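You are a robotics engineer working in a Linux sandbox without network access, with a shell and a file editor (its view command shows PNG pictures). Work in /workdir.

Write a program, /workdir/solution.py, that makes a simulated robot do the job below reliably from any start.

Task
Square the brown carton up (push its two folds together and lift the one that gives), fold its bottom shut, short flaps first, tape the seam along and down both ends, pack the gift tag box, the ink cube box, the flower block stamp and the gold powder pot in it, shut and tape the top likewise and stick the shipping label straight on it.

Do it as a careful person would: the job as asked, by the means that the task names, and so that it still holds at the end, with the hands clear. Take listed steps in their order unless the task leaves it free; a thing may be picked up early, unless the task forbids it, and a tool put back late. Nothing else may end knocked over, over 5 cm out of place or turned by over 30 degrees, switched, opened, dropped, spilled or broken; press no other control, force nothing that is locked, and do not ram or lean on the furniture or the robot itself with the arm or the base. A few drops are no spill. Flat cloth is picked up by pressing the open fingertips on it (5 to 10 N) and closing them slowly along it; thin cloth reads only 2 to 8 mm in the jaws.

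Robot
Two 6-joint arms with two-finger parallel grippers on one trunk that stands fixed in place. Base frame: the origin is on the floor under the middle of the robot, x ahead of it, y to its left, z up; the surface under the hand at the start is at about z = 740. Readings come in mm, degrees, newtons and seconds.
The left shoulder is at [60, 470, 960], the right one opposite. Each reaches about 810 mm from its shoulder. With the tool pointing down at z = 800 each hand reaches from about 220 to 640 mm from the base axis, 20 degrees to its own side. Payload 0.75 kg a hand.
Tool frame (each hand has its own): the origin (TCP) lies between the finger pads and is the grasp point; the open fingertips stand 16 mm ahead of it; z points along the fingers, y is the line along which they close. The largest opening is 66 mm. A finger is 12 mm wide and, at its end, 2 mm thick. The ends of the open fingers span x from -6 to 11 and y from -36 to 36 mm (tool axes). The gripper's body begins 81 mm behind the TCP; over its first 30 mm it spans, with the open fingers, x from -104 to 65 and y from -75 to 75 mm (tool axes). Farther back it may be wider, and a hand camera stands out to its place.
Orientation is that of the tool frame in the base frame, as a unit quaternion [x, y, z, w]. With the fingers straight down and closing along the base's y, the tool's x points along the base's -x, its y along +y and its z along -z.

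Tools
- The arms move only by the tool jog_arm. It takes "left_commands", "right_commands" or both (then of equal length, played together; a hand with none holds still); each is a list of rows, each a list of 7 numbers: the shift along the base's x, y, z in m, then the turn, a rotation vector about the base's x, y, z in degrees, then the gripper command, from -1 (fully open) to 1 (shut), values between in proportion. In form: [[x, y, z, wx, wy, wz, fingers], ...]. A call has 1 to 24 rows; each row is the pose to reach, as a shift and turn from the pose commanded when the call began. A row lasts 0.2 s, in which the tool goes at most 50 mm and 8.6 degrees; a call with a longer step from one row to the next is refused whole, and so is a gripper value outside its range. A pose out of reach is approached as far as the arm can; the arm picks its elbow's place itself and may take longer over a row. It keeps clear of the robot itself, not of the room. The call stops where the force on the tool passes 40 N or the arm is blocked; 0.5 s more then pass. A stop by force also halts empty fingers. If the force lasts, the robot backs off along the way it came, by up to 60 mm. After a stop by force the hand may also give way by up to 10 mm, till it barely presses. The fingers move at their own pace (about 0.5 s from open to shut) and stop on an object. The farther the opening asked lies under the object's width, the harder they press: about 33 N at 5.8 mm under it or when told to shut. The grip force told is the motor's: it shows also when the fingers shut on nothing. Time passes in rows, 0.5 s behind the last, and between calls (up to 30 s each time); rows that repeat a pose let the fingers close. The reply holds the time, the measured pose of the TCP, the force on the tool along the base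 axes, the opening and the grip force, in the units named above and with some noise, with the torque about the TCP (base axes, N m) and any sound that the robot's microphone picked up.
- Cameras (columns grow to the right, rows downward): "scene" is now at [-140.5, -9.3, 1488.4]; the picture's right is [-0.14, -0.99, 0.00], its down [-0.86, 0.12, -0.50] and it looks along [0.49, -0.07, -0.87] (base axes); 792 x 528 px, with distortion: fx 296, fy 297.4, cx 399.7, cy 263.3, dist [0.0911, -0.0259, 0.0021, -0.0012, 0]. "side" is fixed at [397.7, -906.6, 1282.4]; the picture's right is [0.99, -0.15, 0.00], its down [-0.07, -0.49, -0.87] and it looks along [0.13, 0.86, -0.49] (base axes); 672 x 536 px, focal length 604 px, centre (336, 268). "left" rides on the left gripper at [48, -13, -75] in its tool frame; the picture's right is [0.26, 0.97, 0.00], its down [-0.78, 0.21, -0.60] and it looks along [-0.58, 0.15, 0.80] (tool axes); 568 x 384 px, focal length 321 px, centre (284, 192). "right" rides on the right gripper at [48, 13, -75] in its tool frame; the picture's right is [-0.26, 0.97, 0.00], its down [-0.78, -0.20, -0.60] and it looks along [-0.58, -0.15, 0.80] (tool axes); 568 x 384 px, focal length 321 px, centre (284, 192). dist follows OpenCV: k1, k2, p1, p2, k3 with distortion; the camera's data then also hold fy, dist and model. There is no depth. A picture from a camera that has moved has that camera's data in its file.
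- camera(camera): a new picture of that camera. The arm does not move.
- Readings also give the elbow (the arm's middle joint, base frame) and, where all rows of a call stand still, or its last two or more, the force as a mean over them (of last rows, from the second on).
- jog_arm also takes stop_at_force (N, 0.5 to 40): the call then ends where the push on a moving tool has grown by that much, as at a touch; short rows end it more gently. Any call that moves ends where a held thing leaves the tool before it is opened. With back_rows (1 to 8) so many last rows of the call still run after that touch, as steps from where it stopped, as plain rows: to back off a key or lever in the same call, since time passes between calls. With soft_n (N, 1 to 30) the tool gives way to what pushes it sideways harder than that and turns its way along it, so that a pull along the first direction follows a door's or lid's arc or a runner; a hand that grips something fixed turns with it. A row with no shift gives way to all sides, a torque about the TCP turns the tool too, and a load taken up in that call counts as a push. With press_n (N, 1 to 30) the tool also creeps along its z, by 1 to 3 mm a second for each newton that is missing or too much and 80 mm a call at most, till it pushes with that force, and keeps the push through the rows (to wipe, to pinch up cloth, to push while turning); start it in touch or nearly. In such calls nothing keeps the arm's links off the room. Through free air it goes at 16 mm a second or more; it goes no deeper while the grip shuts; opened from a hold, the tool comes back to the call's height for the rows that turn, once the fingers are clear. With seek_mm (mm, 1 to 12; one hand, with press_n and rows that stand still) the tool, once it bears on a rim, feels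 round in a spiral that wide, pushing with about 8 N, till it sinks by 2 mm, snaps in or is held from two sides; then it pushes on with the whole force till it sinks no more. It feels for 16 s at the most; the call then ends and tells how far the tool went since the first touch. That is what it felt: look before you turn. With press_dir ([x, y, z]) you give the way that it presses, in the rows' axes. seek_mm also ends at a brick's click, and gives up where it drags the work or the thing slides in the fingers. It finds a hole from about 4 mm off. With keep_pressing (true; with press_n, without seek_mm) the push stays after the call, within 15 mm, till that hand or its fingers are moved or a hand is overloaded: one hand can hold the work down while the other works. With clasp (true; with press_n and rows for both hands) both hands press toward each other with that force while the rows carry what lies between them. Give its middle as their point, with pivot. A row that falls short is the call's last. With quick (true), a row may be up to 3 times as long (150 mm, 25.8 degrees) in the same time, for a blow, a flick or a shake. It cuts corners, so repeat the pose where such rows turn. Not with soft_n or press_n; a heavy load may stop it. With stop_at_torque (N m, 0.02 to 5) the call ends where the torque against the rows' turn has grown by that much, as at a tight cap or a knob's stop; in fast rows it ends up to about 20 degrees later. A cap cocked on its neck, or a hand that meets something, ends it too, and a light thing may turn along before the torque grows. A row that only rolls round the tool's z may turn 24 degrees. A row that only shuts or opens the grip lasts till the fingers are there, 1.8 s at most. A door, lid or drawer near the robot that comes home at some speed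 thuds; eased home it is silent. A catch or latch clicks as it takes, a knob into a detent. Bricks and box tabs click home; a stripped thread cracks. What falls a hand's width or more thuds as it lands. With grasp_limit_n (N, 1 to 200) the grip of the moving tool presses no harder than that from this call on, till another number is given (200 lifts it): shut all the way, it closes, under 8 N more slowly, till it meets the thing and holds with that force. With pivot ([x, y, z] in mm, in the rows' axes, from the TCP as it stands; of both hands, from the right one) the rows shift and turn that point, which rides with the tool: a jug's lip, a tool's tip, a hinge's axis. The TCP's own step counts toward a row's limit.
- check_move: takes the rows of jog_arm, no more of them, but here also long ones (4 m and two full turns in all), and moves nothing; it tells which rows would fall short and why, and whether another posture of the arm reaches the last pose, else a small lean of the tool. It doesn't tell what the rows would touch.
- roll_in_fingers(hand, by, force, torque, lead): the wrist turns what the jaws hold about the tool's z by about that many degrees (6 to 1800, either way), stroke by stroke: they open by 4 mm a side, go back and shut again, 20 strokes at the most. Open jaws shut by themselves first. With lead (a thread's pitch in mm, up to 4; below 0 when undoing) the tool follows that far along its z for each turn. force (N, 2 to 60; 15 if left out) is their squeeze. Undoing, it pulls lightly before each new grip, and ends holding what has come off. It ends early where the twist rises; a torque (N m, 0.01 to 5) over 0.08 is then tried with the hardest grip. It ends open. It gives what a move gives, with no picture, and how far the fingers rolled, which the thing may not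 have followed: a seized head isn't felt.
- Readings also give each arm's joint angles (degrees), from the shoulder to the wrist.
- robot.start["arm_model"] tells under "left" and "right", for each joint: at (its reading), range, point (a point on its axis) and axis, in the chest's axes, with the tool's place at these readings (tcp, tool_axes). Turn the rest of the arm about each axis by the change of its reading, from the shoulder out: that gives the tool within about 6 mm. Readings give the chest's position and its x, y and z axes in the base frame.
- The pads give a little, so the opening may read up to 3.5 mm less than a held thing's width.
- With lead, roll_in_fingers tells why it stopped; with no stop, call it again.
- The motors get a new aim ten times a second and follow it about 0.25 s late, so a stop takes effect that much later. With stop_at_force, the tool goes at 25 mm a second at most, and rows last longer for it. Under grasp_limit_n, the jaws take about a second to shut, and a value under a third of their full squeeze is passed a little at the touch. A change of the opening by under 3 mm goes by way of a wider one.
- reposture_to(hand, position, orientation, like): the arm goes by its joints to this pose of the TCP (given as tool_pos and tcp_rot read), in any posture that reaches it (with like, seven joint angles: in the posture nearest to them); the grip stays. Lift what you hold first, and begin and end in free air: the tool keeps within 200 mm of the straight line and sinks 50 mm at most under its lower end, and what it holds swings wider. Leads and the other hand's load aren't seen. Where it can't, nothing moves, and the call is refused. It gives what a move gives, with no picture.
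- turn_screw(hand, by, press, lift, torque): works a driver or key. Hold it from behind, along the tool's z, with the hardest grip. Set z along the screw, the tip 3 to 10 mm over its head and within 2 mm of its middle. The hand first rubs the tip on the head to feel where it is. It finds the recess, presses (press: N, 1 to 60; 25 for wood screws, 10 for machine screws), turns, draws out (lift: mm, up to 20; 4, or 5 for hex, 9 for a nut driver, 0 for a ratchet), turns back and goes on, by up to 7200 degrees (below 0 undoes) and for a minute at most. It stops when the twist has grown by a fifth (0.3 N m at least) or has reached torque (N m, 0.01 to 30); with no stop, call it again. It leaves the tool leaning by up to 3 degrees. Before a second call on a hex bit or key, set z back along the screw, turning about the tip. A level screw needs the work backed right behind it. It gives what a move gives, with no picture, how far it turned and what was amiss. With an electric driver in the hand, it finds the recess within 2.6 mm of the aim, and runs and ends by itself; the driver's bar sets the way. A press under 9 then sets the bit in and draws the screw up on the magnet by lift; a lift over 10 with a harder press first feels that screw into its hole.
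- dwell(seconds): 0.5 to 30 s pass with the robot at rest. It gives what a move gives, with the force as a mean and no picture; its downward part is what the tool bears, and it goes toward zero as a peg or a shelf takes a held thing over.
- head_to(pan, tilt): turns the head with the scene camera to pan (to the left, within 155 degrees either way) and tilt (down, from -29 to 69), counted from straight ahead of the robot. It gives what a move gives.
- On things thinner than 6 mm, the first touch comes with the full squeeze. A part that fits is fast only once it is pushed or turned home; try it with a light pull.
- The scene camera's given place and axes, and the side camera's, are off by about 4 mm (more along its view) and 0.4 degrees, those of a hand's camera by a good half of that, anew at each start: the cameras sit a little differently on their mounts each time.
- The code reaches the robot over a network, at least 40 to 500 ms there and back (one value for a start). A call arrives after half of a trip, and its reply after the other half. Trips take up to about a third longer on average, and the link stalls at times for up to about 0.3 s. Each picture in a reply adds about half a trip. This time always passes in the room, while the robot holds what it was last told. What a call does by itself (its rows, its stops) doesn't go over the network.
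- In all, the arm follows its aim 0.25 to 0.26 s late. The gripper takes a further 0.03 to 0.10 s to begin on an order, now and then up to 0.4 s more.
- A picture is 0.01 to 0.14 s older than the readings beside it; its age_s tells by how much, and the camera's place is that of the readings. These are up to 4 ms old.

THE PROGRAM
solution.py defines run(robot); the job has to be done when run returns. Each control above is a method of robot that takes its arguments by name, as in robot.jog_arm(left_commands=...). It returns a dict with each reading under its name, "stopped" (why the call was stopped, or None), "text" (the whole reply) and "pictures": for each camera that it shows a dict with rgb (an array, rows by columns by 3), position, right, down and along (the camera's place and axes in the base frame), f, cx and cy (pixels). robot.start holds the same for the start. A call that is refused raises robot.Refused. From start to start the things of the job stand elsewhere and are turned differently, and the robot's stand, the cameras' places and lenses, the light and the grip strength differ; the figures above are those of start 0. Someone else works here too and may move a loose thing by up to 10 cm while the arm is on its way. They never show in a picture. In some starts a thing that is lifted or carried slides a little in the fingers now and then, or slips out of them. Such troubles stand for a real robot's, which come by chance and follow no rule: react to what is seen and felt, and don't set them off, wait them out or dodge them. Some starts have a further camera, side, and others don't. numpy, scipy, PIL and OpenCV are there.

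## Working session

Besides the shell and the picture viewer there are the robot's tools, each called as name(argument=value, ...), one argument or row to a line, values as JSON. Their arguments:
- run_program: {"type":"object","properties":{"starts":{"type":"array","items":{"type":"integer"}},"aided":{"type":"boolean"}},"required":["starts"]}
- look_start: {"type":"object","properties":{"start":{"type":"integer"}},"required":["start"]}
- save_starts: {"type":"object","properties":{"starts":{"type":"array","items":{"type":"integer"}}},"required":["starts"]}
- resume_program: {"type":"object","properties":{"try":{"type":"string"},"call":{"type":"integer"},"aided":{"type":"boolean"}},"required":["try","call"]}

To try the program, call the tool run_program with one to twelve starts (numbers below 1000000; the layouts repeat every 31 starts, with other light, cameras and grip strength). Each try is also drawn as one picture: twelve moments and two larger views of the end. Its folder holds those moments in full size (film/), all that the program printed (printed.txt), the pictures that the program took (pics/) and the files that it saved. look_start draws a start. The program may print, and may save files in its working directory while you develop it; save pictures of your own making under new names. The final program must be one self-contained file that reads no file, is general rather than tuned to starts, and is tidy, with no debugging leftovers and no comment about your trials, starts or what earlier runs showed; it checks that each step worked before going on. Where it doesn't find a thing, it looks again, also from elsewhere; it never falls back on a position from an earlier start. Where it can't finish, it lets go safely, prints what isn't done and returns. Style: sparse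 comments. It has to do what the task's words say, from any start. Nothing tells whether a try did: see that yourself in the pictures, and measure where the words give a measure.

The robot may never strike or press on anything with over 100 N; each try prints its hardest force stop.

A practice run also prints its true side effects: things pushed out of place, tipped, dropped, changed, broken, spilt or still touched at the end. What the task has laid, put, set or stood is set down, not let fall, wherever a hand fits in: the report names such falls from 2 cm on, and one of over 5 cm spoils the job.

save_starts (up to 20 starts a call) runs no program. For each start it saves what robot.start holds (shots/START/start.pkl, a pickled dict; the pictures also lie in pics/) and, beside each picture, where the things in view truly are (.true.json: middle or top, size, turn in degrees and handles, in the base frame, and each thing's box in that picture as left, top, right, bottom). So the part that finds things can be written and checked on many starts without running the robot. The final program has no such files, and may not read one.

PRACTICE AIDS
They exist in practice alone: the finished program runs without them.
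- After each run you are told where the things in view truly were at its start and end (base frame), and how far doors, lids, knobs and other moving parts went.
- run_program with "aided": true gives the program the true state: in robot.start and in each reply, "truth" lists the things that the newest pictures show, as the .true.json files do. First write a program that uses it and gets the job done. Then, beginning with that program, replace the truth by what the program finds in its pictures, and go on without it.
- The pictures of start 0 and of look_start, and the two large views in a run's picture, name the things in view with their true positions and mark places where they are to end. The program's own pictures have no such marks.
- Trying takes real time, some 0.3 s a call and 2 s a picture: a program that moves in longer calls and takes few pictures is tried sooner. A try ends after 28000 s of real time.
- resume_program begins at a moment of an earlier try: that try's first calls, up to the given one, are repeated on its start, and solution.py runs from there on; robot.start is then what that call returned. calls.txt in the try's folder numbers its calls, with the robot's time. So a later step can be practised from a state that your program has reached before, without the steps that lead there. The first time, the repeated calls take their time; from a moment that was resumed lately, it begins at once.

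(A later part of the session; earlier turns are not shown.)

```bash
cd /workdir; cat src/z_run.py src/f_things.py src/k_label.py
```

```text
# ---------------------------------------------------------------- the job

STEPS = [("find the things", survey), ("square the carton", square_carton), ("stand it up", stand_up),
         ("fold the bottom", fold_flaps), ("tape the bottom", tape_seam), ("put the gun back", return_gun),
         ("turn the carton over", turn_over), ("spread the flaps", spread_flaps), ("pack the goods", pack_goods),
         ("fold the top", fold_flaps), ("tape the top", tape_seam), ("put the gun back", return_gun),
         ("bring the carton to the label", bring_to_labelling), ("peel the label off", peel_label),
         ("stick it on", stick_label)]


def back_off(rig, hand):
    """Takes a hand out of touch. It lets go of the carton, but keeps a loose thing that it still holds."""
    arm = rig[hand]
    arm.halted()
    if arm.held is not None and arm.width < 10:
        thing, lost = arm.held, arm.pose @ arm.hold.inv()
        thing.pose, thing.lost = Pose((*lost.p[:2], thing.z), rz(lost.yaw)), True
        rig.things[thing.name] = arm.release()
    start = arm.target
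    ways = [[start + EZ * 90], [start.ahead(-50) + EZ * 50]]
    if arm.cargo is None:
        ways.insert(0, [start.ahead(-50) + EZ * (0 if arm.pinching else 25), start.ahead(-50) + EZ * 40])
        grip = opening(50) if arm.pinching else min(arm.grip, opening(arm.width + 14))
        arm.release()
        rig.jaws(hand, grip)
    for way in ways:
        if follow(hand, arm.goal, [arm.base.inv() @ pose for pose in [start] + way])[1] > 0:
            return rig.go(hand, *way, speed=12)


def recover(rig):
    """After a mishap, takes the hands away and looks where things have got to."""
    for hand in HANDS:
        with contextlib.suppress(Stopped):
            back_off(rig, hand)
    park(rig, *[hand for hand in HANDS if rig[hand].cargo is None])
    carton = rig.things.get("carton")
    if isinstance(carton, Flat):
        carton.angle = max(carton.angle, 6)
        seek(rig, "left", carton, rig.mat.p, 0)
    elif carton is not None:
        if carton.shut() and not carton.taped:
            carton.flaps[BACK, 1] = carton.flaps[FRONT, 1] = 60
        track(rig, 0 if carton.taped else 45, 35)
    for thing in list(rig.things.values()):
        if isinstance(thing, Thing) and thing.lost:
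            find_lost(rig, thing)


def find_lost(rig, thing):
    hand = "right" if isinstance(thing, Gun) else "left"
    if isinstance(thing, Good):
        thing.z = TABLE + 4
        thing.pose.p[2] = thing.z
    seek(rig, hand, thing, thing.pose.p, 250)
    thing.lost = False
    if isinstance(thing, Good):
        thing.packed = floor_gap(thing.pose.p[None], rig.things["carton"].pose, BOX_HALF) < 0


def attempt(rig, step, tries=4):
    for count in range(tries):
        try:
            if count:
                recover(rig)
            return step(rig)
        except (Failed, rig.robot.Refused):
            if count == tries - 1:
                raise


def let_go(rig):
    """Puts back what the hands hold and takes them clear."""
    for hand in HANDS * 2:
        with contextlib.suppress(Failed, rig.robot.Refused):
            back_off(rig, hand)
            if isinstance(rig[hand].held, Gun):
                return_gun(rig)
            elif rig[hand].held is not None:
                put_down(rig, hand, rig[hand].held.pose, OPEN)
            park(rig, hand)
            rig.jaws(hand, OPEN)


def run(robot):
    rig = Rig(robot)
    for i, (_, step) in enumerate(STEPS):
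        try:
            attempt(rig, step)
        except (Failed, robot.Refused) as trouble:
            if rig.things:
                let_go(rig)
            print(f"Not done, because {trouble}:", ", ".join(name for name, _ in STEPS[i:]))
            return
# ---------------------------------------------------------------- the other things

def inside(X, Y, x, y):
    return (np.abs(X) <= x) & (np.abs(Y) <= y)


def band(X, Y, x, y, low, high):
    """The strip from low to high mm outside a rectangle."""
    return inside(X, Y, x + high, y + high) & ~inside(X, Y, x + low, y + low)


def ring(X, Y, low, high):
    return (np.hypot(X, Y) >= low) & (np.hypot(X, Y) <= high)


class Thing:
    """A loose thing. Its frame is level at height z; its pattern lies top above that."""

    name, z, top, yaws, swing, near_colour = "", TABLE, 0.0, range(0, 180, 10), 12, None
    pose, lost = None, False

    def blocks(self):
        return [(self.pose @ pose, half) for pose, half in self.solids()]

    def refine(self, views, pose, reach, swing, plane=WORLD.R):
        """The fitted pose, and the share of the outline that the pictures bear out."""
        wires = self.wires()
        edges = [Edges(v, pose.p, np.abs(wires).max() + 25 + reach, self.near_colour) for v in views]
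        pose, _, quality, count = match(edges, pose, [Part([wires], blocks=self.solids())], reach, swing, plane)
        return pose, quality * min(1, count / (0.4 * len(wires)))

    def guesses(self, view, near, reach):
        score, pose = search(view, self.z + self.top, self.pattern, self.yaws, near, reach)
        return [(pose - EZ * self.top, 8, self.swing)] if score > 0.05 else []

    def find(self, views, near, reach):
        """Looks for the thing within reach of a place and takes its pose, if it is there."""
        guesses = [guess for view in views for guess in self.guesses(view, near, reach)]
        if self.pose is not None:
            guesses.insert(0, (self.pose, 12, min(self.swing, 10)))
        fits = [self.refine(views, *guess) for guess in guesses]
        pose, quality = max(fits, key=lambda fit: fit[1], default=(None, 0))
        if quality > 0.45:
            self.pose = pose
        return quality > 0.45


class Good(Thing):
    """Something to pack; it stands on the order board."""

    z, packed = TABLE + 8, False

    def __init__(self, name, size, colour):
        self.name, self.size, self.colour, self.top = name, vec(*size), colour, size[2]
        self.round = size[0] == size[1]
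        if self.round or colour == "dark":
            self.yaws, self.swing = [0], 0 if self.round else 90

    def solids(self):
        x, y, z = self.size / 2
        return [block(WORLD, (-x, -y, 0), (x, y, 2 * z))]

    def pattern(self, X, Y):
        x, y, _ = self.size / 2
        if self.round:
            return [("white", ring(X, Y, 0, x - 4)), ("not white or teal or purple", ring(X, Y, x + 4, x + 14))] * 2
        if self.colour == "dark":
            return [("not light", ring(X, Y, 4, 12))] * 2 + [("brown or white", inside(X, Y, x, y))] + [
                ("light", ring(X - 19 * cos(a), Y - 19 * sin(a), 0, 3.5)) for a in range(0, 360, 45)]
        return [("white", inside(X, Y, x - 9, y - 8)), (self.colour, band(X, Y, x, y, -5, 1)),
                ("not white", band(X, Y, x, y, 2, 11)), ("white or " + self.colour, inside(X, Y, x, y))]

    def wires(self):
        x, y, z = self.size / 2
        if self.round:
            return circle(0, 0, 2 * z, x)
        return np.concatenate([rectangle(x, y, 2 * z, 5), rectangle(x, y, 0, 14)]
                              + [wire((a, b, 0), (a, b, 2 * z)) for a in (-x, x) for b in (-y, y)])


class Gun(Thing):
    """The tape gun, lying on its side: x runs from the handle's middle towards the roller."""

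    name, z, top, yaws, home = "tape gun", TABLE + 29, 24.0, range(0, 360, 10), None
    ROLL, ROLLER = vec(130.5, 25, 0), vec(231, -32, 0)
    BALLS = np.array([(x, 0, 0, 19) for x in range(-50, 70, 22)]
                     + [(128 + 27 * cos(a), 25 + 27 * sin(a), 0, 30) for a in range(0, 360, 45)]
                     + [(185, 0, 0, 26), (205, -24, -12, 15), (205, -24, 12, 15)]
                     + [(230, -37, z, 12) for z in (-14, 0, 14)], float)

    def solids(self):
        roll = [block(Pose(self.ROLL, rz(a)), (-53, -22, -29), (53, 22, 24)) for a in range(0, 180, 45)]
        return roll + [block(WORLD, (-60, -11, -29), (72, 11, 15)), block(WORLD, (170, -50, -29), (245, 10, 24))]

    def pattern(self, X, Y):
        x, y, _ = self.ROLL
        return [("teal", ring(X - x, Y - y, 0, 28)), ("brown", ring(X - x, Y - y, 41, 52)),
                ("teal", inside(X - 5, Y, 58, 10))]

    def wires(self):
        x, y, _ = self.ROLL
        return np.concatenate([circle(x, y, 25, 55), circle(x, y, 25, 38), rectangle(65, 11, 15, 7) + EX * 5.5])

    def wires_in_hand(self):
        (x, y, _), (a, b, _) = self.ROLL, self.ROLLER
        tape = [wire((x + 50, y + 23, z), (a - 12, b - 6, z), (a, b - 13, z), step=6) for z in (25, -25)]
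        return np.concatenate([circle(x, y, z, radius) for z, radius in ((25, 55), (25, 38), (-25, 55))] + tape
                              + [wire((a + 6.5, b - 11, -25), (a + 6.5, b - 11, 25), step=6)]
                              + [wire((-60, s, z), (50, s, z)) for s in (-9, 9) for z in (14, -14)])


class Label(Thing):
    """The shipping label on its feeder: x runs from its free end into the feeder."""

    name, z, near_colour, yaws = "shipping label", TABLE + 75, "white", range(-70, 71, 10)
    HALF, pinch = (57, 38), 0.0

    def solids(self):
        return [block(WORLD, (-33, -60, -75), (85, 60, 0))]

    def pattern(self, X, Y):
        rim = band(X, Y, *self.HALF, 5, 17)
        return [("white", inside(X, Y, *self.HALF)), ("white", band(X, Y, *self.HALF, -7, 0)), ("not white", rim),
                ("not brown", rim & (X > -30)), ("dark", rim & (X > -30))]

    def wires(self):
        return rectangle(*self.HALF, 0, 5)


class Flat(Thing):
    """The carton before it is squared, in the frame of its front wall, which lies underneath."""

    name = "carton"
    MIDDLE, HALF = Pose((75, 0, 0), np.eye(3)), (180, 121)

    def __init__(self, mat):
        self.mat, self.angle = mat, 2.0

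    def solids(self):
        return [block(WORLD, (-105, -121, 0), (105 + 150 * cos(self.angle), 121, 4 + 150 * sin(self.angle)))]

    @staticmethod
    def outline(angle):
        """The upper two walls with their flaps, when the short walls have risen by angle."""
        fold = vec(-105, 0, 5) + vec(cos(angle), 0, sin(angle)) * 150
        slope = vec(cos(angle), 0, sin(angle))
        run = [(-slope * 150, 0), (-slope * 150, 117), (-slope * 3, 117), (-slope * 3, 44), (EX * 3, 44), (EX * 3, 121),
               (EX * 210, 121), (EX * 210, 0)]
        return np.concatenate([wire(*[fold + p + EY * s * y for p, y in run], step=9.1) for s in (1, -1)])

    def find(self, views, near=None, reach=None):
        """It is what covers the mat; the slots between the upper flaps tell its ends apart."""
        starts = [] if self.pose is None else [self.pose]
        xs = np.arange(-400, 401, 4.0)
        X, Y = np.meshgrid(xs, xs, indexing="ij")
        points = grid(self.mat + EZ * 5, xs, xs)
        cover = np.nan_to_num(views[0].sample(views[0].brown - 2 * views[0].green, points)) * inside(X, Y, *(MAT - 4))
        best = (0.35, [])
        for yaw in range(0, 180, 3):
            kernel = inside(X * cos(yaw) + Y * sin(yaw), Y * cos(yaw) - X * sin(yaw), *self.HALF)[45:-45, 45:-45]
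            score = cv2.filter2D(cover, -1, kernel / kernel.sum(), borderType=cv2.BORDER_CONSTANT)
            i, j = np.unravel_index(score.argmax(), score.shape)
            if score[i, j] > best[0]:
                best = (score[i, j], [Pose(points[i, j] - EZ * 5, self.mat.R @ rz(yaw + k)) @ self.MIDDLE.inv()
                                      for k in (0, 180)])
        angles = np.arange(1.0, 60, 1.5) if self.angle > 5 else np.array([self.angle])
        lower = np.concatenate([wire((-105, s * 121, 2), (102, s * 121, 2)) for s in (1, -1)])
        parts = [Part([self.outline(a) for a in angles])]
        if self.angle > 5:
            parts.append(Part([lower], blocks=self.solids()))
        fits = []
        for start in starts + best[1]:
            edges = [Edges(view, start(self.MIDDLE.p), 270, "brown") for view in views]
            pose, shapes, quality, count = match(edges, start, parts, *((30, 8) if self.angle > 5 else (10, 4)))
            fits.append(((quality - 0.3) * count, quality, pose, angles[shapes[0]]))
        _, quality, pose, angle = max(fits, key=lambda fit: fit[0], default=(0, 0, None, 0))
        self.fits = [round(f[0]) for f in fits]
        if quality > 0.42:
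            self.pose, self.angle = pose, angle
        return quality > 0.42


def the_goods():
    return [Good("ink cube box", (104, 38, 26), "purple"), Good("gift tag box", (84, 52, 30), "teal"),
            Good("flower block stamp", (62, 42, 27), "dark"), Good("gold powder pot", (48, 48, 41), "white")]


# ---------------------------------------------------------------- finding things

def furniture(rig, view):
    """Blocks for the robot's own stand, the instruction sheet and the trays."""
    room = [block(WORLD, (-300, -700, 600), (175, 700, 835))]
    room += [block(Pose(SHOULDER[h], rz(a)), (-85, -35, -130), (85, 35, 40)) for h in HANDS for a in range(0, 180, 45)]
    beyond = grid(rig.mat, np.arange(190, 450, 4.0), np.arange(-500, 500, 4.0))
    for pixels in blobs(view.sample(view.colour("white"), beyond) > 0.5, 1200)[:1]:
        P = rig.mat.local(beyond[tuple(pixels.T)])
        foot = P[P[:, 0] < P[:, 0].min() + 70]
        x, (low, high) = foot[:, 0].min() - 5, np.percentile(foot[:, 1], (0, 100))
        room += [block(rig.mat, (x + back, low, 0), (x + 220, high, z)) for back, z in ((0, 60), (30, 140), (70, 300))]
    around = grid(rig.mat + EZ * 45, np.arange(-200, 500, 4.0), np.arange(-720, 720, 4.0))
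    cloth = cv2.morphologyEx((view.sample(view.colour("teal or purple"), around) > 0.5).astype(np.uint8),
                             cv2.MORPH_OPEN, disc(9))
    for pixels in blobs(cloth, 700):
        P = rig.mat.local(around[tuple(pixels.T)])
        room.append(block(rig.mat, (*P.min(0)[:2] - 25, 0), (*P.max(0)[:2] + 20, 70)))
    return room


def outlooks(rig, hand, spot):
    """Pictures of a place: by the scene camera, by a hand's camera from above, and with the head turned."""
    yield [rig.look("scene")]
    for pitch, yaw in ((85, 0), (65, 30), (65, -30)):
        pose = survey_pose(hand, spot, SIDE[hand] * heading(spot - SHOULDER[hand]) + yaw, pitch, 0, 360)
        if rig[hand].cargo is None and ease(rig, hand, [pose], without=(), touching=()) > 0.5:
            travel(rig, hand, pose, grip=OPEN)
            yield [rig.look(hand)]
    park(rig, hand)
    rig.call("head_to", pan=float(heading(spot - vec(-140, 0, 0))), tilt=50)
    view = rig.look("scene")
    rig.call("head_to", pan=2, tilt=50)
    yield [view]


def seek(rig, hand, thing, near, reach):
    found = any(thing.find(views, near, reach) for views in outlooks(rig, hand, near))
    require(found, f"the {thing.name} was not found")


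def survey(rig):
    """Calibrates on the mat and finds everything on the table."""
    calibrate(rig)
    view = rig.look("scene")
    rig.things = {"table": [block(rig.mat, (-MAT[0] - 35, -1200, -140), (900, 1200, 0))], "room": furniture(rig, view)}
    goods = the_goods()
    for thing in [Flat(rig.mat), Gun(), Label()] + goods:
        hand = "left" if thing in goods or thing.name == "carton" else "right"
        near = rig.mat.p if thing.name == "carton" else rig.mat(20, -SIDE[hand] * 370, 0)
        if not thing.find([view], near, 360):
            seek(rig, hand, thing, near, 360)
        rig.things[thing.name] = thing
    rig.things["board"] = [block(Pose(good.pose.p, goods[0].pose.R), (-72, -42, -8), (72, 42, 0)) for good in goods]


def close_in(rig, hand, thing, plan, grip, margin=20.0):
    """Brings a hand before a thing and looks whether that is still there.

    plan gives the hand's poses in the thing's frame, the waiting pose first. Returns them in the room's."""
    for _ in range(4):
        before, poses = thing.pose, plan()
        travel(rig, hand, *[before @ pose for pose in poses], grip=grip, margin=margin)
        rig.settle(hand, within=1.5)
        views = [rig.look(hand), rig.look("scene")]
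        if not any(thing.find(some, before.p, 130) for some in (views, views[:1], views[1:])):
            park(rig, hand)
            seek(rig, hand, thing, before.p, 200)
        elif isinstance(thing, Good) and abs(wrap(thing.pose.yaw - before.yaw)) > 90:
            thing.pose = thing.pose @ Pose(NOTHING, rz(180))
        far, angle = before.apart(thing.pose)
        if far < 12 and angle < 10 and rig[hand].target.apart(before @ poses[0])[0] < 5:
            return [thing.pose @ pose for pose in poses]
    raise Failed(f"the {thing.name} did not stay where it was")


def put_down(rig, hand, place, grip):
    """Sets what a hand holds down at a place."""
    arm = rig[hand]
    rest = place @ arm.hold
    travel(rig, hand, rest + EZ * 80, rest)
    rig.go(hand, rest + EZ * 15)
    rig.settle(hand)
    rig.go(hand, rest - EZ * 2, speed=4)
    require(arm.width > 10, f"the {arm.held.name} slipped out")
    require(arm.pose.apart(rest)[0] < 25, f"something is in the {arm.held.name}'s way")
    thing = arm.release()
    thing.pose, rig.things[thing.name] = place, thing
    rig.go(hand, rest)
    rig.jaws(hand, grip)
    rig.go(hand, rest + EZ * 70)


def track(rig, loose=0, reach=25):
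    """Fits the carton, or the likeliest of other shapes that it may have taken, to new pictures."""
    box = rig.things["carton"]
    views = [rig.look("scene")]
    fits = [shape.fit(views, reach, reach / 2, loose) for shape in box.leanings()]
    if max(fit[1] for fit in fits) < (0.42 if box.shut() else 0.47) or box.expected:
        views += [rig.look(hand) for hand in HANDS]
        fits += [shape.fit(views, wide, wide / 2.5, loose) for shape in (box, *box.expected) for wide in (reach, 60, 120)]
    fitted, quality, count = max(fits, key=lambda fit: (fit[1] - 0.3) * fit[2])
    require(quality > 0.36 and count > 60, "the carton is not as it should be")
    box.pose, box.flaps, box.shear, box.taped = fitted.pose, fitted.flaps, fitted.shear, fitted.taped
    box.expected = ()
    return box


# ---------------------------------------------------------------- the label

LABEL_PLACE = Pose((0, -24, TOP), rz(180))
LAYING = ((-18, 100, 20), (-18, 68, 20), (-20, 55, 20), (-30, 40, 22), (-38, 20, 26), (-42, 4, 30))


def peeling(yaw, pitch):
    """The right hand's poses in the label's frame: before its free end, on it, and drawing it off."""
    grip = tip_at((-42, 0, -1), aim(yaw, pitch, 90))
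    return [grip - rz(yaw) @ EX * 32, grip] + [grip + shift for shift in ((-8, 0, 12), (-25, 0, 35), (-40, 0, 70), (-45, 0, 115))]


def laying(yaw, s, z, tilt):
    """The right hand with the label's end at s and z in the frame of the label's place."""
    return tip_at((s, 0, z), ry(tilt) @ aim(yaw, 0, 90))


def dab(s, z):
    return tip_at((s, 0, z), aim(180, 55))


def label_pinch(rig):
    label = rig.things["shipping label"]
    options = [(yaw, pitch) for pitch in (20, 27, 34) for yaw in (0, -15, 15, -30, 30)] + [(-45, 27), (45, 27), (-45, 36), (0, 45)]
    return choose(options, lambda pinch: [ease(rig, "right", [label.pose @ pose for pose in peeling(*pinch)], clear=4,
                                               touching=(label.name,), width=22)], "to take the label")


def bring_to_labelling(rig):
    yaw, _ = label_pinch(rig)

    def rate(U):
        place = U @ LABEL_PLACE
        yield ease(rig, "right", [place @ laying(yaw, *p) for p in LAYING + ((-120, 50, 30),)], clear=4, width=12)
        yield ease(rig, "left", [place @ dab(100, 80), place @ dab(35, 0), place @ dab(-50, 0)])

    shift(rig, spots(430, 10, ON_END, (-80, -70, -90), 100), rate)


def peel_label(rig):
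    label, arm = rig.things["shipping label"], rig["right"]
    way = close_in(rig, "right", label, lambda: peeling(*label_pinch(rig)), opening(22), 10)
    label.pinch = heading(label.pose.R.T @ way[1].R[:, 2])
    rig.go("right", way[0])
    rig.settle("right", within=1)
    rig.go("right", way[1], speed=8)
    rig.jaws("right", SHUT)
    rig.go("right", *way[2:], speed=10)
    hand = laying(label.pinch, -42, 0, 0)
    arm.cargo = np.array([(*hand.local((x, y, 0)), 14) for x in (-30, -5, 20, 45) for y in (-26, 0, 26)])
    travel(rig, "right", *[rig.things["carton"].pose @ LABEL_PLACE @ laying(label.pinch, *p) for p in LAYING])
    if label.refine([rig.look("scene")], label.pose, 10, 5)[1] > 0.35:
        arm.release()
        raise Failed("the label stayed on its feeder")


def press_label(rig, place, *spots_along):
    for s in spots_along:
        rig.go("left", place @ dab(s, 16), speed=12)
        rig.go("left", place @ dab(s, 1), push=-EZ * 10, speed=8)
        rig.go("left", place @ dab(s, 16), speed=8)


def stick_label(rig):
    """The right hand lowers the label's far end on to the carton, and the left presses it on from there."""
    box, label, arm = rig.things["carton"], rig.things["shipping label"], rig["right"]
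    place = box.pose @ LABEL_PLACE
    travel(rig, "left", place @ dab(100, 80), place @ dab(0, 0), grip=opening(40))
    place = track(rig).pose @ LABEL_PLACE
    if arm.cargo is not None:
        travel(rig, "right", *[place @ laying(label.pinch, *p) for p in LAYING])
        rig.settle("right", within=1)
        rig.go("right", *[place @ laying(label.pinch, *p) for p in LAYING[1:]], speed=6)
        arm.release()
    rig.go("left", place @ dab(35, 25))
    press_label(rig, place, 35)
    if arm.grip == SHUT:
        rig.go("left", place @ dab(5, 16), speed=12)
        rig.go("left", place @ dab(5, 1), push=-EZ * 10, speed=8)
        rig.go("right", place @ laying(label.pinch, -40, 8, 30), grip=opening(12), hold=3)
        rig.go("right", place @ laying(label.pinch, -75, 8, 30), speed=4)
        rig.go("right", place @ laying(label.pinch, -120, 50, 30))
        rig.go("left", place @ dab(5, 16), speed=8)
    press_label(rig, place, -25, -47)
    rig.go("left", place @ dab(60, 110))
    park(rig, *HANDS)
    place = track(rig).pose @ LABEL_PLACE
    found, quality = label.refine([rig.look("scene")], place, 25, 15)
    require(quality > 0.4 and found.apart(place)[1] < 8, "the label does not lie straight on the carton")
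```

```bash
cd /workdir; cat src/g_square.py src/h_close.py
```

```text
# ---------------------------------------------------------------- squaring the carton

LYING = Pose((0, 0, WIDTH + CARD), rx(90))
ON_FLAPS, ON_END = TABLE + 46 + FLAP, TABLE + 47
BOX_HALF = (LENGTH + CARD, WIDTH + CARD)
LEFT, RIGHT, FRONT, BACK = (-1, 0), (1, 0), (0, -1), (0, 1)
GAPING, EASED, OVERBENT = 8, 13, 138


def pin(deep, y, z):
    """The left hand's tips on the lowest flap, in the flat carton's frame."""
    return tip_at((55, y, z), aim(66, 42, 90)) if deep else tip_at((28, y, z), aim(75, 50, 90))


def on_fold(deep, angle, off=0.0):
    """The right hand against the fold that rises; one open finger gets under it while it lies flat."""
    if not deep:
        return tip_at((105 + 147 * cos(angle) + off, -85, 3 + 150 * sin(angle)),
                      aim(180, np.interp(angle, (10, 45), (75, 62)), 90), -1)
    yaw, pitch = np.interp(angle, (45, OVERBENT), (180, 152)), np.interp(angle, (20, 90, OVERBENT), (66, 45, 33))
    fold = vec(108 + off, -25, 0) + ry(-angle) @ EX * 150
    return tip_at(fold - ry(-max(angle, pitch)) @ EX * np.interp(angle, (45, OVERBENT), (13, 62)), aim(yaw, pitch, 90))


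def pinning(F, deep):
    return [F @ pin(deep, y, z) for y, z in ((-138, 50), (-138, 8), (-102 if deep else -112, 5))]


def lifting(F, angle):
    deep = angle > GAPING
    angles = np.linspace(angle, OVERBENT, 8) if deep else np.linspace(0, 45, 8)
    start = F @ on_fold(deep, angles[0], 14)
    return [start + EZ * 50, start] + [F @ on_fold(deep, a) for a in angles]


def raising(lying, upright, side, swerve=0):
    """The left hand's poses for gripping the upper long flap and standing the carton on its top flaps.

    The carton swerves on its way so that the wrist stays bent."""
    grip = Pose((-5, WIDTH + CARD / 2, 108), frame((1, 0, -1), (0, side, 0)))
    poses = [(lying @ grip).ahead(-60)]
    for t, z in ((0, 0), (0, 25), (0.25, 55), (0.5, 62), (0.75, 48), (1, 22), (1, 1)):
        pose = lying.towards(upright, t) + EZ * z
        poses.append((pose @ grip).turned(rz(swerve * sin(180 * t)), pose(grip.p)))
    return poses


def squaring_ease(rig, F):
    feet = footprints(rig)
    leaning = feet + np.outer(np.minimum(2 * (feet[:, 2] - TABLE), 106), F.R[:, 0])
    yield (floor_gap(leaning, F, (105, 121)) + 45) / 50
    yield (rig.mat.local(F(28, -140, 0))[0] + MAT[0] + 30) / 15
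    for deep in (True, False):
        yield ease(rig, "left", pinning(F, deep), clear=8)
        yield ease(rig, "right", lifting(F, EASED * deep), clear=12, width=0 if deep else 66)
    yield max(ease(rig, "left", raising(F @ LYING, F @ LYING, side)[:3]) for side in (1, -1))


def slide(rig, flat):
    """Both hands press on the flat carton and slide it to where it can be squared."""
    feet = footprints(rig)

    def rate(F):
        yield (floor_gap(feet, F @ Flat.MIDDLE, Flat.HALF) + 5) / 20
        yield from squaring_ease(rig, F)

    goal = choose(spots(485, rig.mat.p[1] + 100, TABLE, (-90, -98, -82, -106, -74), 96, 12), rate, "to square the carton")
    start, end = flat.pose @ Flat.MIDDLE, goal @ Flat.MIDDLE
    count = int(max(np.divide(start.apart(end), (30, 10)))) + 1
    shifts = [vec(x, y, 0) for x in range(-60, 61, 10) for y in range(-60, 61, 10)]
    path = [start]
    for t in np.arange(1, count) / count:
        direct = start.towards(end, t)
        path.append(direct + max(shifts, key=lambda d: min(floor_gap(feet, direct + d, Flat.HALF), 12) - 0.15 * np.hypot(*d[:2])))
    path = (path + [end])[:7]
    across = start.towards(path[-1], 0.5).R.T @ EY
    levels = [start + EZ * 55] + path + [path[-1] + EZ * 55]
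    ways = {}
    for h in HANDS:
        options = [[tip_at(pose(-SIDE[h] * across * radius + EZ * 9), aim(SIDE[h] * yaw, pitch)) for pose in levels]
                   for radius in (135, 105, 75) for yaw in (50, 75, 25) for pitch in (70, 62, 80, 54)]
        ways[h] = choose(options, lambda poses: [ease(rig, h, poses)], "to slide the carton")
        travel(rig, h, *ways[h], grip=SHUT)
    if still_there(rig, flat):
        rig.move({h: ways[h][1] + EZ * 12 for h in HANDS})
        rig.move(*[{h: (ways[h][i], None, -EZ * 6) for h in HANDS} for i in range(1, len(levels) - 1)], speed=9)
        rig.move({h: ways[h][-2] + EZ * 4 for h in HANDS}, {h: ways[h][-1] for h in HANDS}, speed=15)
        flat.pose = path[-1] @ Flat.MIDDLE.inv()
    park(rig, *HANDS)


def still_there(rig, flat):
    before = flat.pose
    return flat.find([rig.look(name) for name in ("scene", *HANDS)]) and before.apart(flat.pose)[0] < 15


def ease_creases(rig, flat, wedge):
    """Pins the lowest flap's rim, pushes the folds together and lifts the one that gives, half way.

    The carton then gapes enough for the tips to get inside."""
    F = flat.pose
    rig.move({"left": F @ pin(False, -140, 8), "right": F @ on_fold(False, 0, 14)}, speed=15)
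    rig.go("left", F @ pin(False, -140, -1), push=-EZ * 5, speed=3)
    floor = rig["left"].tip[2] - TABLE
    rig.go("left", F @ pin(False, -135, floor + wedge), speed=3)
    rig.settle(*HANDS, within=0.8)
    rig.go("left", F @ pin(False, -112, floor + wedge), speed=6)
    rig.go("left", F @ pin(False, -112, floor + 2.5), push=-EZ * 12, speed=4)
    rig.go("right", F @ on_fold(False, 0), push=-F.R[:, 0] * 6, speed=4)
    rig.go("right", *[F @ on_fold(False, a) for a in (10, 20, 30, 45)], push=-F.R[:, 0] * 6, speed=8)
    away = [F @ on_fold(False, *p) for p in ((25, -2), (EASED, 4), (EASED, 20))]
    rig.go("right", *away, away[-1] + EZ * 50, speed=12)
    rig.go("left", F @ pin(False, -125, 10), F @ pin(False, -145, 50))
    flat.angle = EASED


def lift_fold(rig, flat):
    """Pins the lowest flap and holds the fold so far past upright that the carton springs back square."""
    F, start = flat.pose, max(EASED, flat.angle - 3)
    rig.move({"left": F @ pin(True, -135, 12), "right": F @ on_fold(True, start, 14)}, speed=15)
    rig.settle(*HANDS, within=1.5)
    rig.go("left", F @ pin(True, -102, 11), speed=10)
    rig.go("left", F @ pin(True, -102, 5), push=-EZ * 12, speed=4)
    rig.go("right", F @ on_fold(True, start), push=-F.R[:, 0] * 6, speed=4)
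    rig.move(*[{"right": (F @ on_fold(True, a), None, F.R @ vec(-5 - a / 60, 0, 7 * min(cos(a), 0)))}
               for a in np.linspace(start, OVERBENT, 10)[1:]], speed=10)
    rig.call("dwell", seconds=10)
    back = [F @ on_fold(True, *p) for p in ((120, 0), (100, 0), (85, 10), (70, 20))]
    rig.go("right", *back, back[-1] + EZ * 50, speed=15)
    rig.go("left", F @ pin(True, -102, 11), F @ pin(True, -140, 12), F @ pin(True, -150, 60), speed=12)
    flat.angle = 80
    park(rig, *HANDS)
    views = [rig.look("scene")]
    fits = [Carton(F @ LYING + F.R[:, 0] * WIDTH * sin(a), a).fit(views, 35, 12, 0) for a in range(-4, 33, 4)]
    box, quality, _ = max(fits, key=lambda fit: fit[1])
    if quality < 0.42:
        flat.angle = 45
    elif box.shear > 14:
        flat.pose, flat.angle = box.pose @ LYING.inv() - box.pose.R[:, 0] * WIDTH * sin(box.shear), 90 - box.shear
    else:
        rig.things["carton"] = box


def square_carton(rig):
    flat, enough = rig.things["carton"], 0.45
    for wedge in (6, 6, 7.5, 4.5) * 3:
        deep = flat.angle > GAPING
        if flat.angle < 22 and min(squaring_ease(rig, flat.pose)) < enough:
            slide(rig, flat)
            enough *= 0.6
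        else:
            travel(rig, "left", *pinning(flat.pose, deep), grip=SHUT)
            travel(rig, "right", *lifting(flat.pose, flat.angle), grip=SHUT if deep else OPEN)
            if flat.angle > 55 or still_there(rig, flat):
                lift_fold(rig, flat) if deep else ease_creases(rig, flat, wedge)
        if rig.things["carton"] is not flat:
            return
        if flat.angle < 55:
            seek(rig, "left", flat, rig.mat.p, 0)
    raise Failed("the carton did not open")


def stand_up(rig):
    """Stands the carton up with its bottom on top."""
    box, feet, arm = rig.things["carton"], footprints(rig), rig["left"]
    if box.pose.R[2, 2] > 0.9:
        return

    def rate(option):
        U, *style = option
        yield (floor_gap(feet, U, BOX_HALF) - 10) / 30
        yield (95 - overhang(rig, U, BOX_HALF)) / 50
        yield ease(rig, "left", raising(box.pose, U, *style))
        yield from closing_ease(rig, U, 0)

    options = [(U, side, swerve) for U in spots(440, 60, ON_FLAPS, (-90, -80, -100), 100) for side in (1, -1) for swerve in (-20, -35, 20)]
    U, *style = choose(options, rate, "to stand the carton up")
    travel(rig, "left", *raising(box.pose, U, *style), grip=OPEN)
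    poses = raising(track(rig).pose, U, *style)
    rig.go("left", *poses[:2], speed=15)
    rig.jaws("left", SHUT)
    require(arm.width > 1, "the carton's flap was not gripped")
    arm.load, arm.pinching, box.expected = (0.1, EZ * 80), True, [Carton(U)]
    rig.go("left", *poses[2:-1], speed=20)
    rig.go("left", poses[-1], speed=6)
    arm.release()
    box.pose, box.expected = U, ()
    rig.jaws("left", OPEN)
    rig.go("left", arm.target.ahead(-60))
    track(rig, 12, 35)


# ---------------------------------------------------------------- folding the flaps

SHORT_WAY = ((-75, 75), (-52, 62), (-30, 54), (0, 56), (25, 58), (50, 55), (80, 48), (102, 44), (122, 43))


def on_short(hand, yaw, angle, r):
    """A hand's tips on the outside of the short flap at its own end, in the carton's frame."""
    return tip_at(Carton.hinge((SIDE[hand], 0), angle)(r, 0, 8), aim(yaw, max(30, angle - 72)))


def bending(U, hand, yaw, start):
    """From before a short flap that stands at start until it is bent in past level."""
    poses = [U @ on_short(hand, yaw, *p) for p in SHORT_WAY if p[0] > start - 31]
    return [poses[0].ahead(-20)] + poses


def over_shorts(pitch, x, z):
    """The open left hand between the long flaps, with a finger for each short one."""
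    return tip_at((x, 0, z), aim(90, pitch))


def edge_grip(n, slant, angle):
    """A pinch on a long flap's side edge: the back one's by the right hand, the front one's by the left."""
    hinge, inward = Carton.hinge(n, angle), -n[1] * EX
    z = inward * cos(slant) - hinge.R[:, 0] * sin(slant)
    return Pose(hinge(52, 0, CARD / 2) - inward * 90, frame(z, np.cross(hinge.R[:, 0], inward)))


def over_seam(z, y=0.0):
    """The open left hand with a finger for each long flap."""
    return tip_at((-45, y, z), aim(0, 45))


def folding(U, n, slant, start, end):
    return [U @ edge_grip(n, slant, a) for a in np.linspace(start, end, int(abs(end - start) / 16) + 2)]


def dragging(start, end, slant, angle):
    return [start.towards(end, t) @ edge_grip(FRONT, slant, angle) + EZ * 5 for t in np.linspace(0, 1, 6)]


def approach(poses):
    return [poses[0].ahead(-45)] + poses


def bending_yaw(rig, U, hand, start):
    return easiest(rig, hand, lambda yaw: bending(U, hand, yaw, start), (8, -4, -16) if hand == "left" else (175, 187, 199))


def holding_pitch(rig, U, front):
    return easiest(rig, "left", lambda pitch: [U @ over_shorts(pitch, *p) for p in ((-28, 132), (-22, 75), (0, 37))],
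                   (90, 80, 70) if front < -30 else (90, 82))


def folding_slant(rig, U, n, start):
    return easiest(rig, HANDS[n == BACK], lambda slant: approach(folding(U, n, slant, start, 72)), (20, 5, -8))


def dragging_slant(rig, start, end, angle):
    return easiest(rig, "left", lambda slant: approach(dragging(start, end, slant, angle)), (20, 5, -8))


def closing_ease(rig, U, start):
    over_handle = rig.things["tape gun"].pose(rectangle(55, 77, 0)[:, 0] - EX * 15)
    yield (floor_gap(over_handle, U, BOX_HALF) + 5) / 15
    for hand, n in (("right", BACK), ("left", FRONT)):
        yield folding_slant(rig, U, n, start)[0] / 0.7
        yield bending_yaw(rig, U, hand, start)[0] / 0.7
    yield holding_pitch(rig, U, start)[0] / 0.7
    yield ease(rig, "left", [U @ over_seam(125, -20), U @ over_seam(53)])


def pinch_flap(rig, n, slant, *further):
    """Takes a long flap by its side edge; further are the hand's later poses. Returns the flap's angle."""
    box, hand = rig.things["carton"], HANDS[n == BACK]
    besides = [0, -16, 16, 0, 0]
    for _ in range(5):
        grip, wide = box.pose @ edge_grip(n, slant, box.flaps[n, 1]), opening(54 if box.flaps[n, 1] < 20 else 40)
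        travel(rig, hand, *approach([grip]), *further, grip=wide, margin=15)
        seen = track(rig, 15).pose @ edge_grip(n, slant, box.flaps[n, 1])
        if grip.apart(seen)[0] < 20:
            angle = box.flaps[n, 1] + besides.pop(0)
            grip = box.pose @ edge_grip(n, slant, angle)
            rig.go(hand, grip.ahead(-35), grip, speed=12)
            rig.jaws(hand, SHUT)
            if rig[hand].width > 1:
                rig[hand].pinching = True
                return angle
            rig.go(hand, grip.ahead(-45), speed=12)
    raise Failed("a long flap could not be pinched")


def let_go_of_flap(rig, hand):
    require(rig[hand].width > 1, "a long flap slipped out")
    rig.jaws(hand, opening(16))
    rig.go(hand, rig[hand].target.ahead(-55), speed=12)
    rig[hand].release()


def drag(rig, site):
    """The left hand drags the carton by its front flap."""
    box = rig.things["carton"]
    _, slant = dragging_slant(rig, box.pose, site, box.flaps[FRONT, 1])
    angle = pinch_flap(rig, FRONT, slant, *dragging(box.pose, site, slant, box.flaps[FRONT, 1]))
    rig.go("left", *dragging(box.pose, site, slant, angle), site @ edge_grip(FRONT, slant, angle), speed=12)
    box.pose = site
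    let_go_of_flap(rig, "left")


def make_room_to_fold(rig):
    box, feet = rig.things["carton"], footprints(rig)
    start = min(box.flaps[FRONT, 1], box.flaps[BACK, 1])

    def rate(U):
        yield floor_gap(feet, U, BOX_HALF) / 25
        yield (100 - overhang(rig, U, BOX_HALF)) / 50
        yield dragging_slant(rig, box.pose, U, box.flaps[FRONT, 1])[0] / 0.7
        yield from closing_ease(rig, U, start)

    if min(closing_ease(rig, box.pose, start)) < 0.1:
        drag(rig, choose(spots(415, 30, box.pose.p[2], (-100, -90, -110), 80), rate, "to fold the flaps"))
        track(rig, 15)


def fold_short_flaps(rig):
    """Both hands bend the short flaps in past level. Ends with the open left hand holding both down."""
    box = rig.things["carton"]
    start = min(box.flaps[LEFT, 1], box.flaps[RIGHT, 1], 50) - 9
    yaws = {h: bending_yaw(rig, box.pose, h, start)[1] for h in HANDS}
    for h in HANDS:
        travel(rig, h, *bending(box.pose, h, yaws[h], start), grip=SHUT, margin=15)
    U = track(rig, 15).pose
    *way, bent = [dict(zip(HANDS, pair)) for pair in zip(*[bending(U, h, yaws[h], start)[1:] for h in HANDS])]
    rig.move(*way, speed=10)
    rig.move({h: (bent[h], None, -EZ * 5) for h in HANDS}, speed=6, spin=4)
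    rig.call("dwell", seconds=10)
    rig.move(way[-1], speed=8)
    box.shear, box.locked = 0, True
    eased = {h: U @ on_short(h, yaws[h], 60, 49) for h in HANDS}
    rig.go("left", eased["left"], eased["left"].ahead(-60), speed=15)
    box.flaps[LEFT, 1], box.flaps[RIGHT, 1] = 60, 93
    _, pitch = holding_pitch(rig, U, box.flaps[FRONT, 1])

    def down(*way, speed):
        rig.go("left", *[box.pose @ over_shorts(pitch, *p) for p in way], speed=speed)

    travel(rig, "left", U @ over_shorts(pitch, -28, 132), U @ over_shorts(pitch, 0, 37), grip=OPEN, margin=12)
    track(rig, 15)
    down((-28, 120), speed=25)
    rig.settle("left", within=1)
    down((-28, 100), (-22, 75), (-10, 54), speed=8)
    box.flaps[LEFT, 1] = 85
    track(rig)
    down((0, 50), speed=5)
    rig.settle("left", within=1.5)
    down((0, 37), speed=5)
    rig.go("right", eased["right"], eased["right"].ahead(-80), speed=15)
    box.flaps[LEFT, 1] = box.flaps[RIGHT, 1] = 93


def fold_long_flaps(rig):
    """The back flap takes the short ones over from the left hand. Ends with that hand pressing all four shut."""
    box, right = rig.things["carton"], rig["right"]
    back, front = (folding_slant(rig, box.pose, n, box.flaps[n, 1])[1] for n in (BACK, FRONT))
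    angle = pinch_flap(rig, BACK, back, *folding(box.pose, BACK, back, box.flaps[BACK, 1], 70))
    U = box.pose
    rig.go("right", *folding(U, BACK, back, angle, 42), speed=8, push=-EZ * 3)
    require(right.pose.apart(right.target)[0] < 12, "a short flap is in the back flap's way")
    box.flaps[BACK, 1] = 42
    rig.go("left", rig["left"].target + U.R @ vec(0, -8, 35), speed=12)
    later = folding(U, FRONT, front, box.flaps[FRONT, 1], 72)
    travel(rig, "left", *approach(later), grip=opening(54), margin=15)
    rig.go("right", *folding(U, BACK, back, 42, 70), speed=8, push=-EZ * 4)
    box.flaps[BACK, 1], box.flaps[LEFT, 1], box.flaps[RIGHT, 1] = 70, 90, 90

    angle = pinch_flap(rig, FRONT, front, *later)
    U = box.pose
    rig.go("left", *folding(U, FRONT, front, angle, 72), speed=8, push=-EZ * 3)
    rig.call("dwell", seconds=6)
    rig.go("left", *folding(U, FRONT, front, 72, 42), speed=8)
    let_go_of_flap(rig, "left")
    box.flaps[FRONT, 1] = 30
    travel(rig, "left", U @ over_seam(128, -24), U @ over_seam(53), grip=OPEN, margin=15)
    U = track(rig, 15).pose
    rig.go("left", U @ over_seam(118, -24))
    rig.go("left", *[U @ over_seam(*p) for p in ((98, -16), (85, -4), (70, 3))], speed=8, push=-EZ * 5)
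    let_go_of_flap(rig, "right")
    press_shut(rig, U)


def press_shut(rig, U):
    rig.go("left", U @ over_seam(53), speed=8, push=-EZ * 20)
    require(U.local(rig["left"].tip)[2] < 64, "the flaps do not lie flat")
    rig.things["carton"].set_shut()
    return track(rig).pose


def fold_flaps(rig):
    flaps = rig.things["carton"].flaps
    if flaps[BACK, 1] < 32 or flaps[FRONT, 1] < 22:
        make_room_to_fold(rig)
        fold_short_flaps(rig)
        fold_long_flaps(rig)
```

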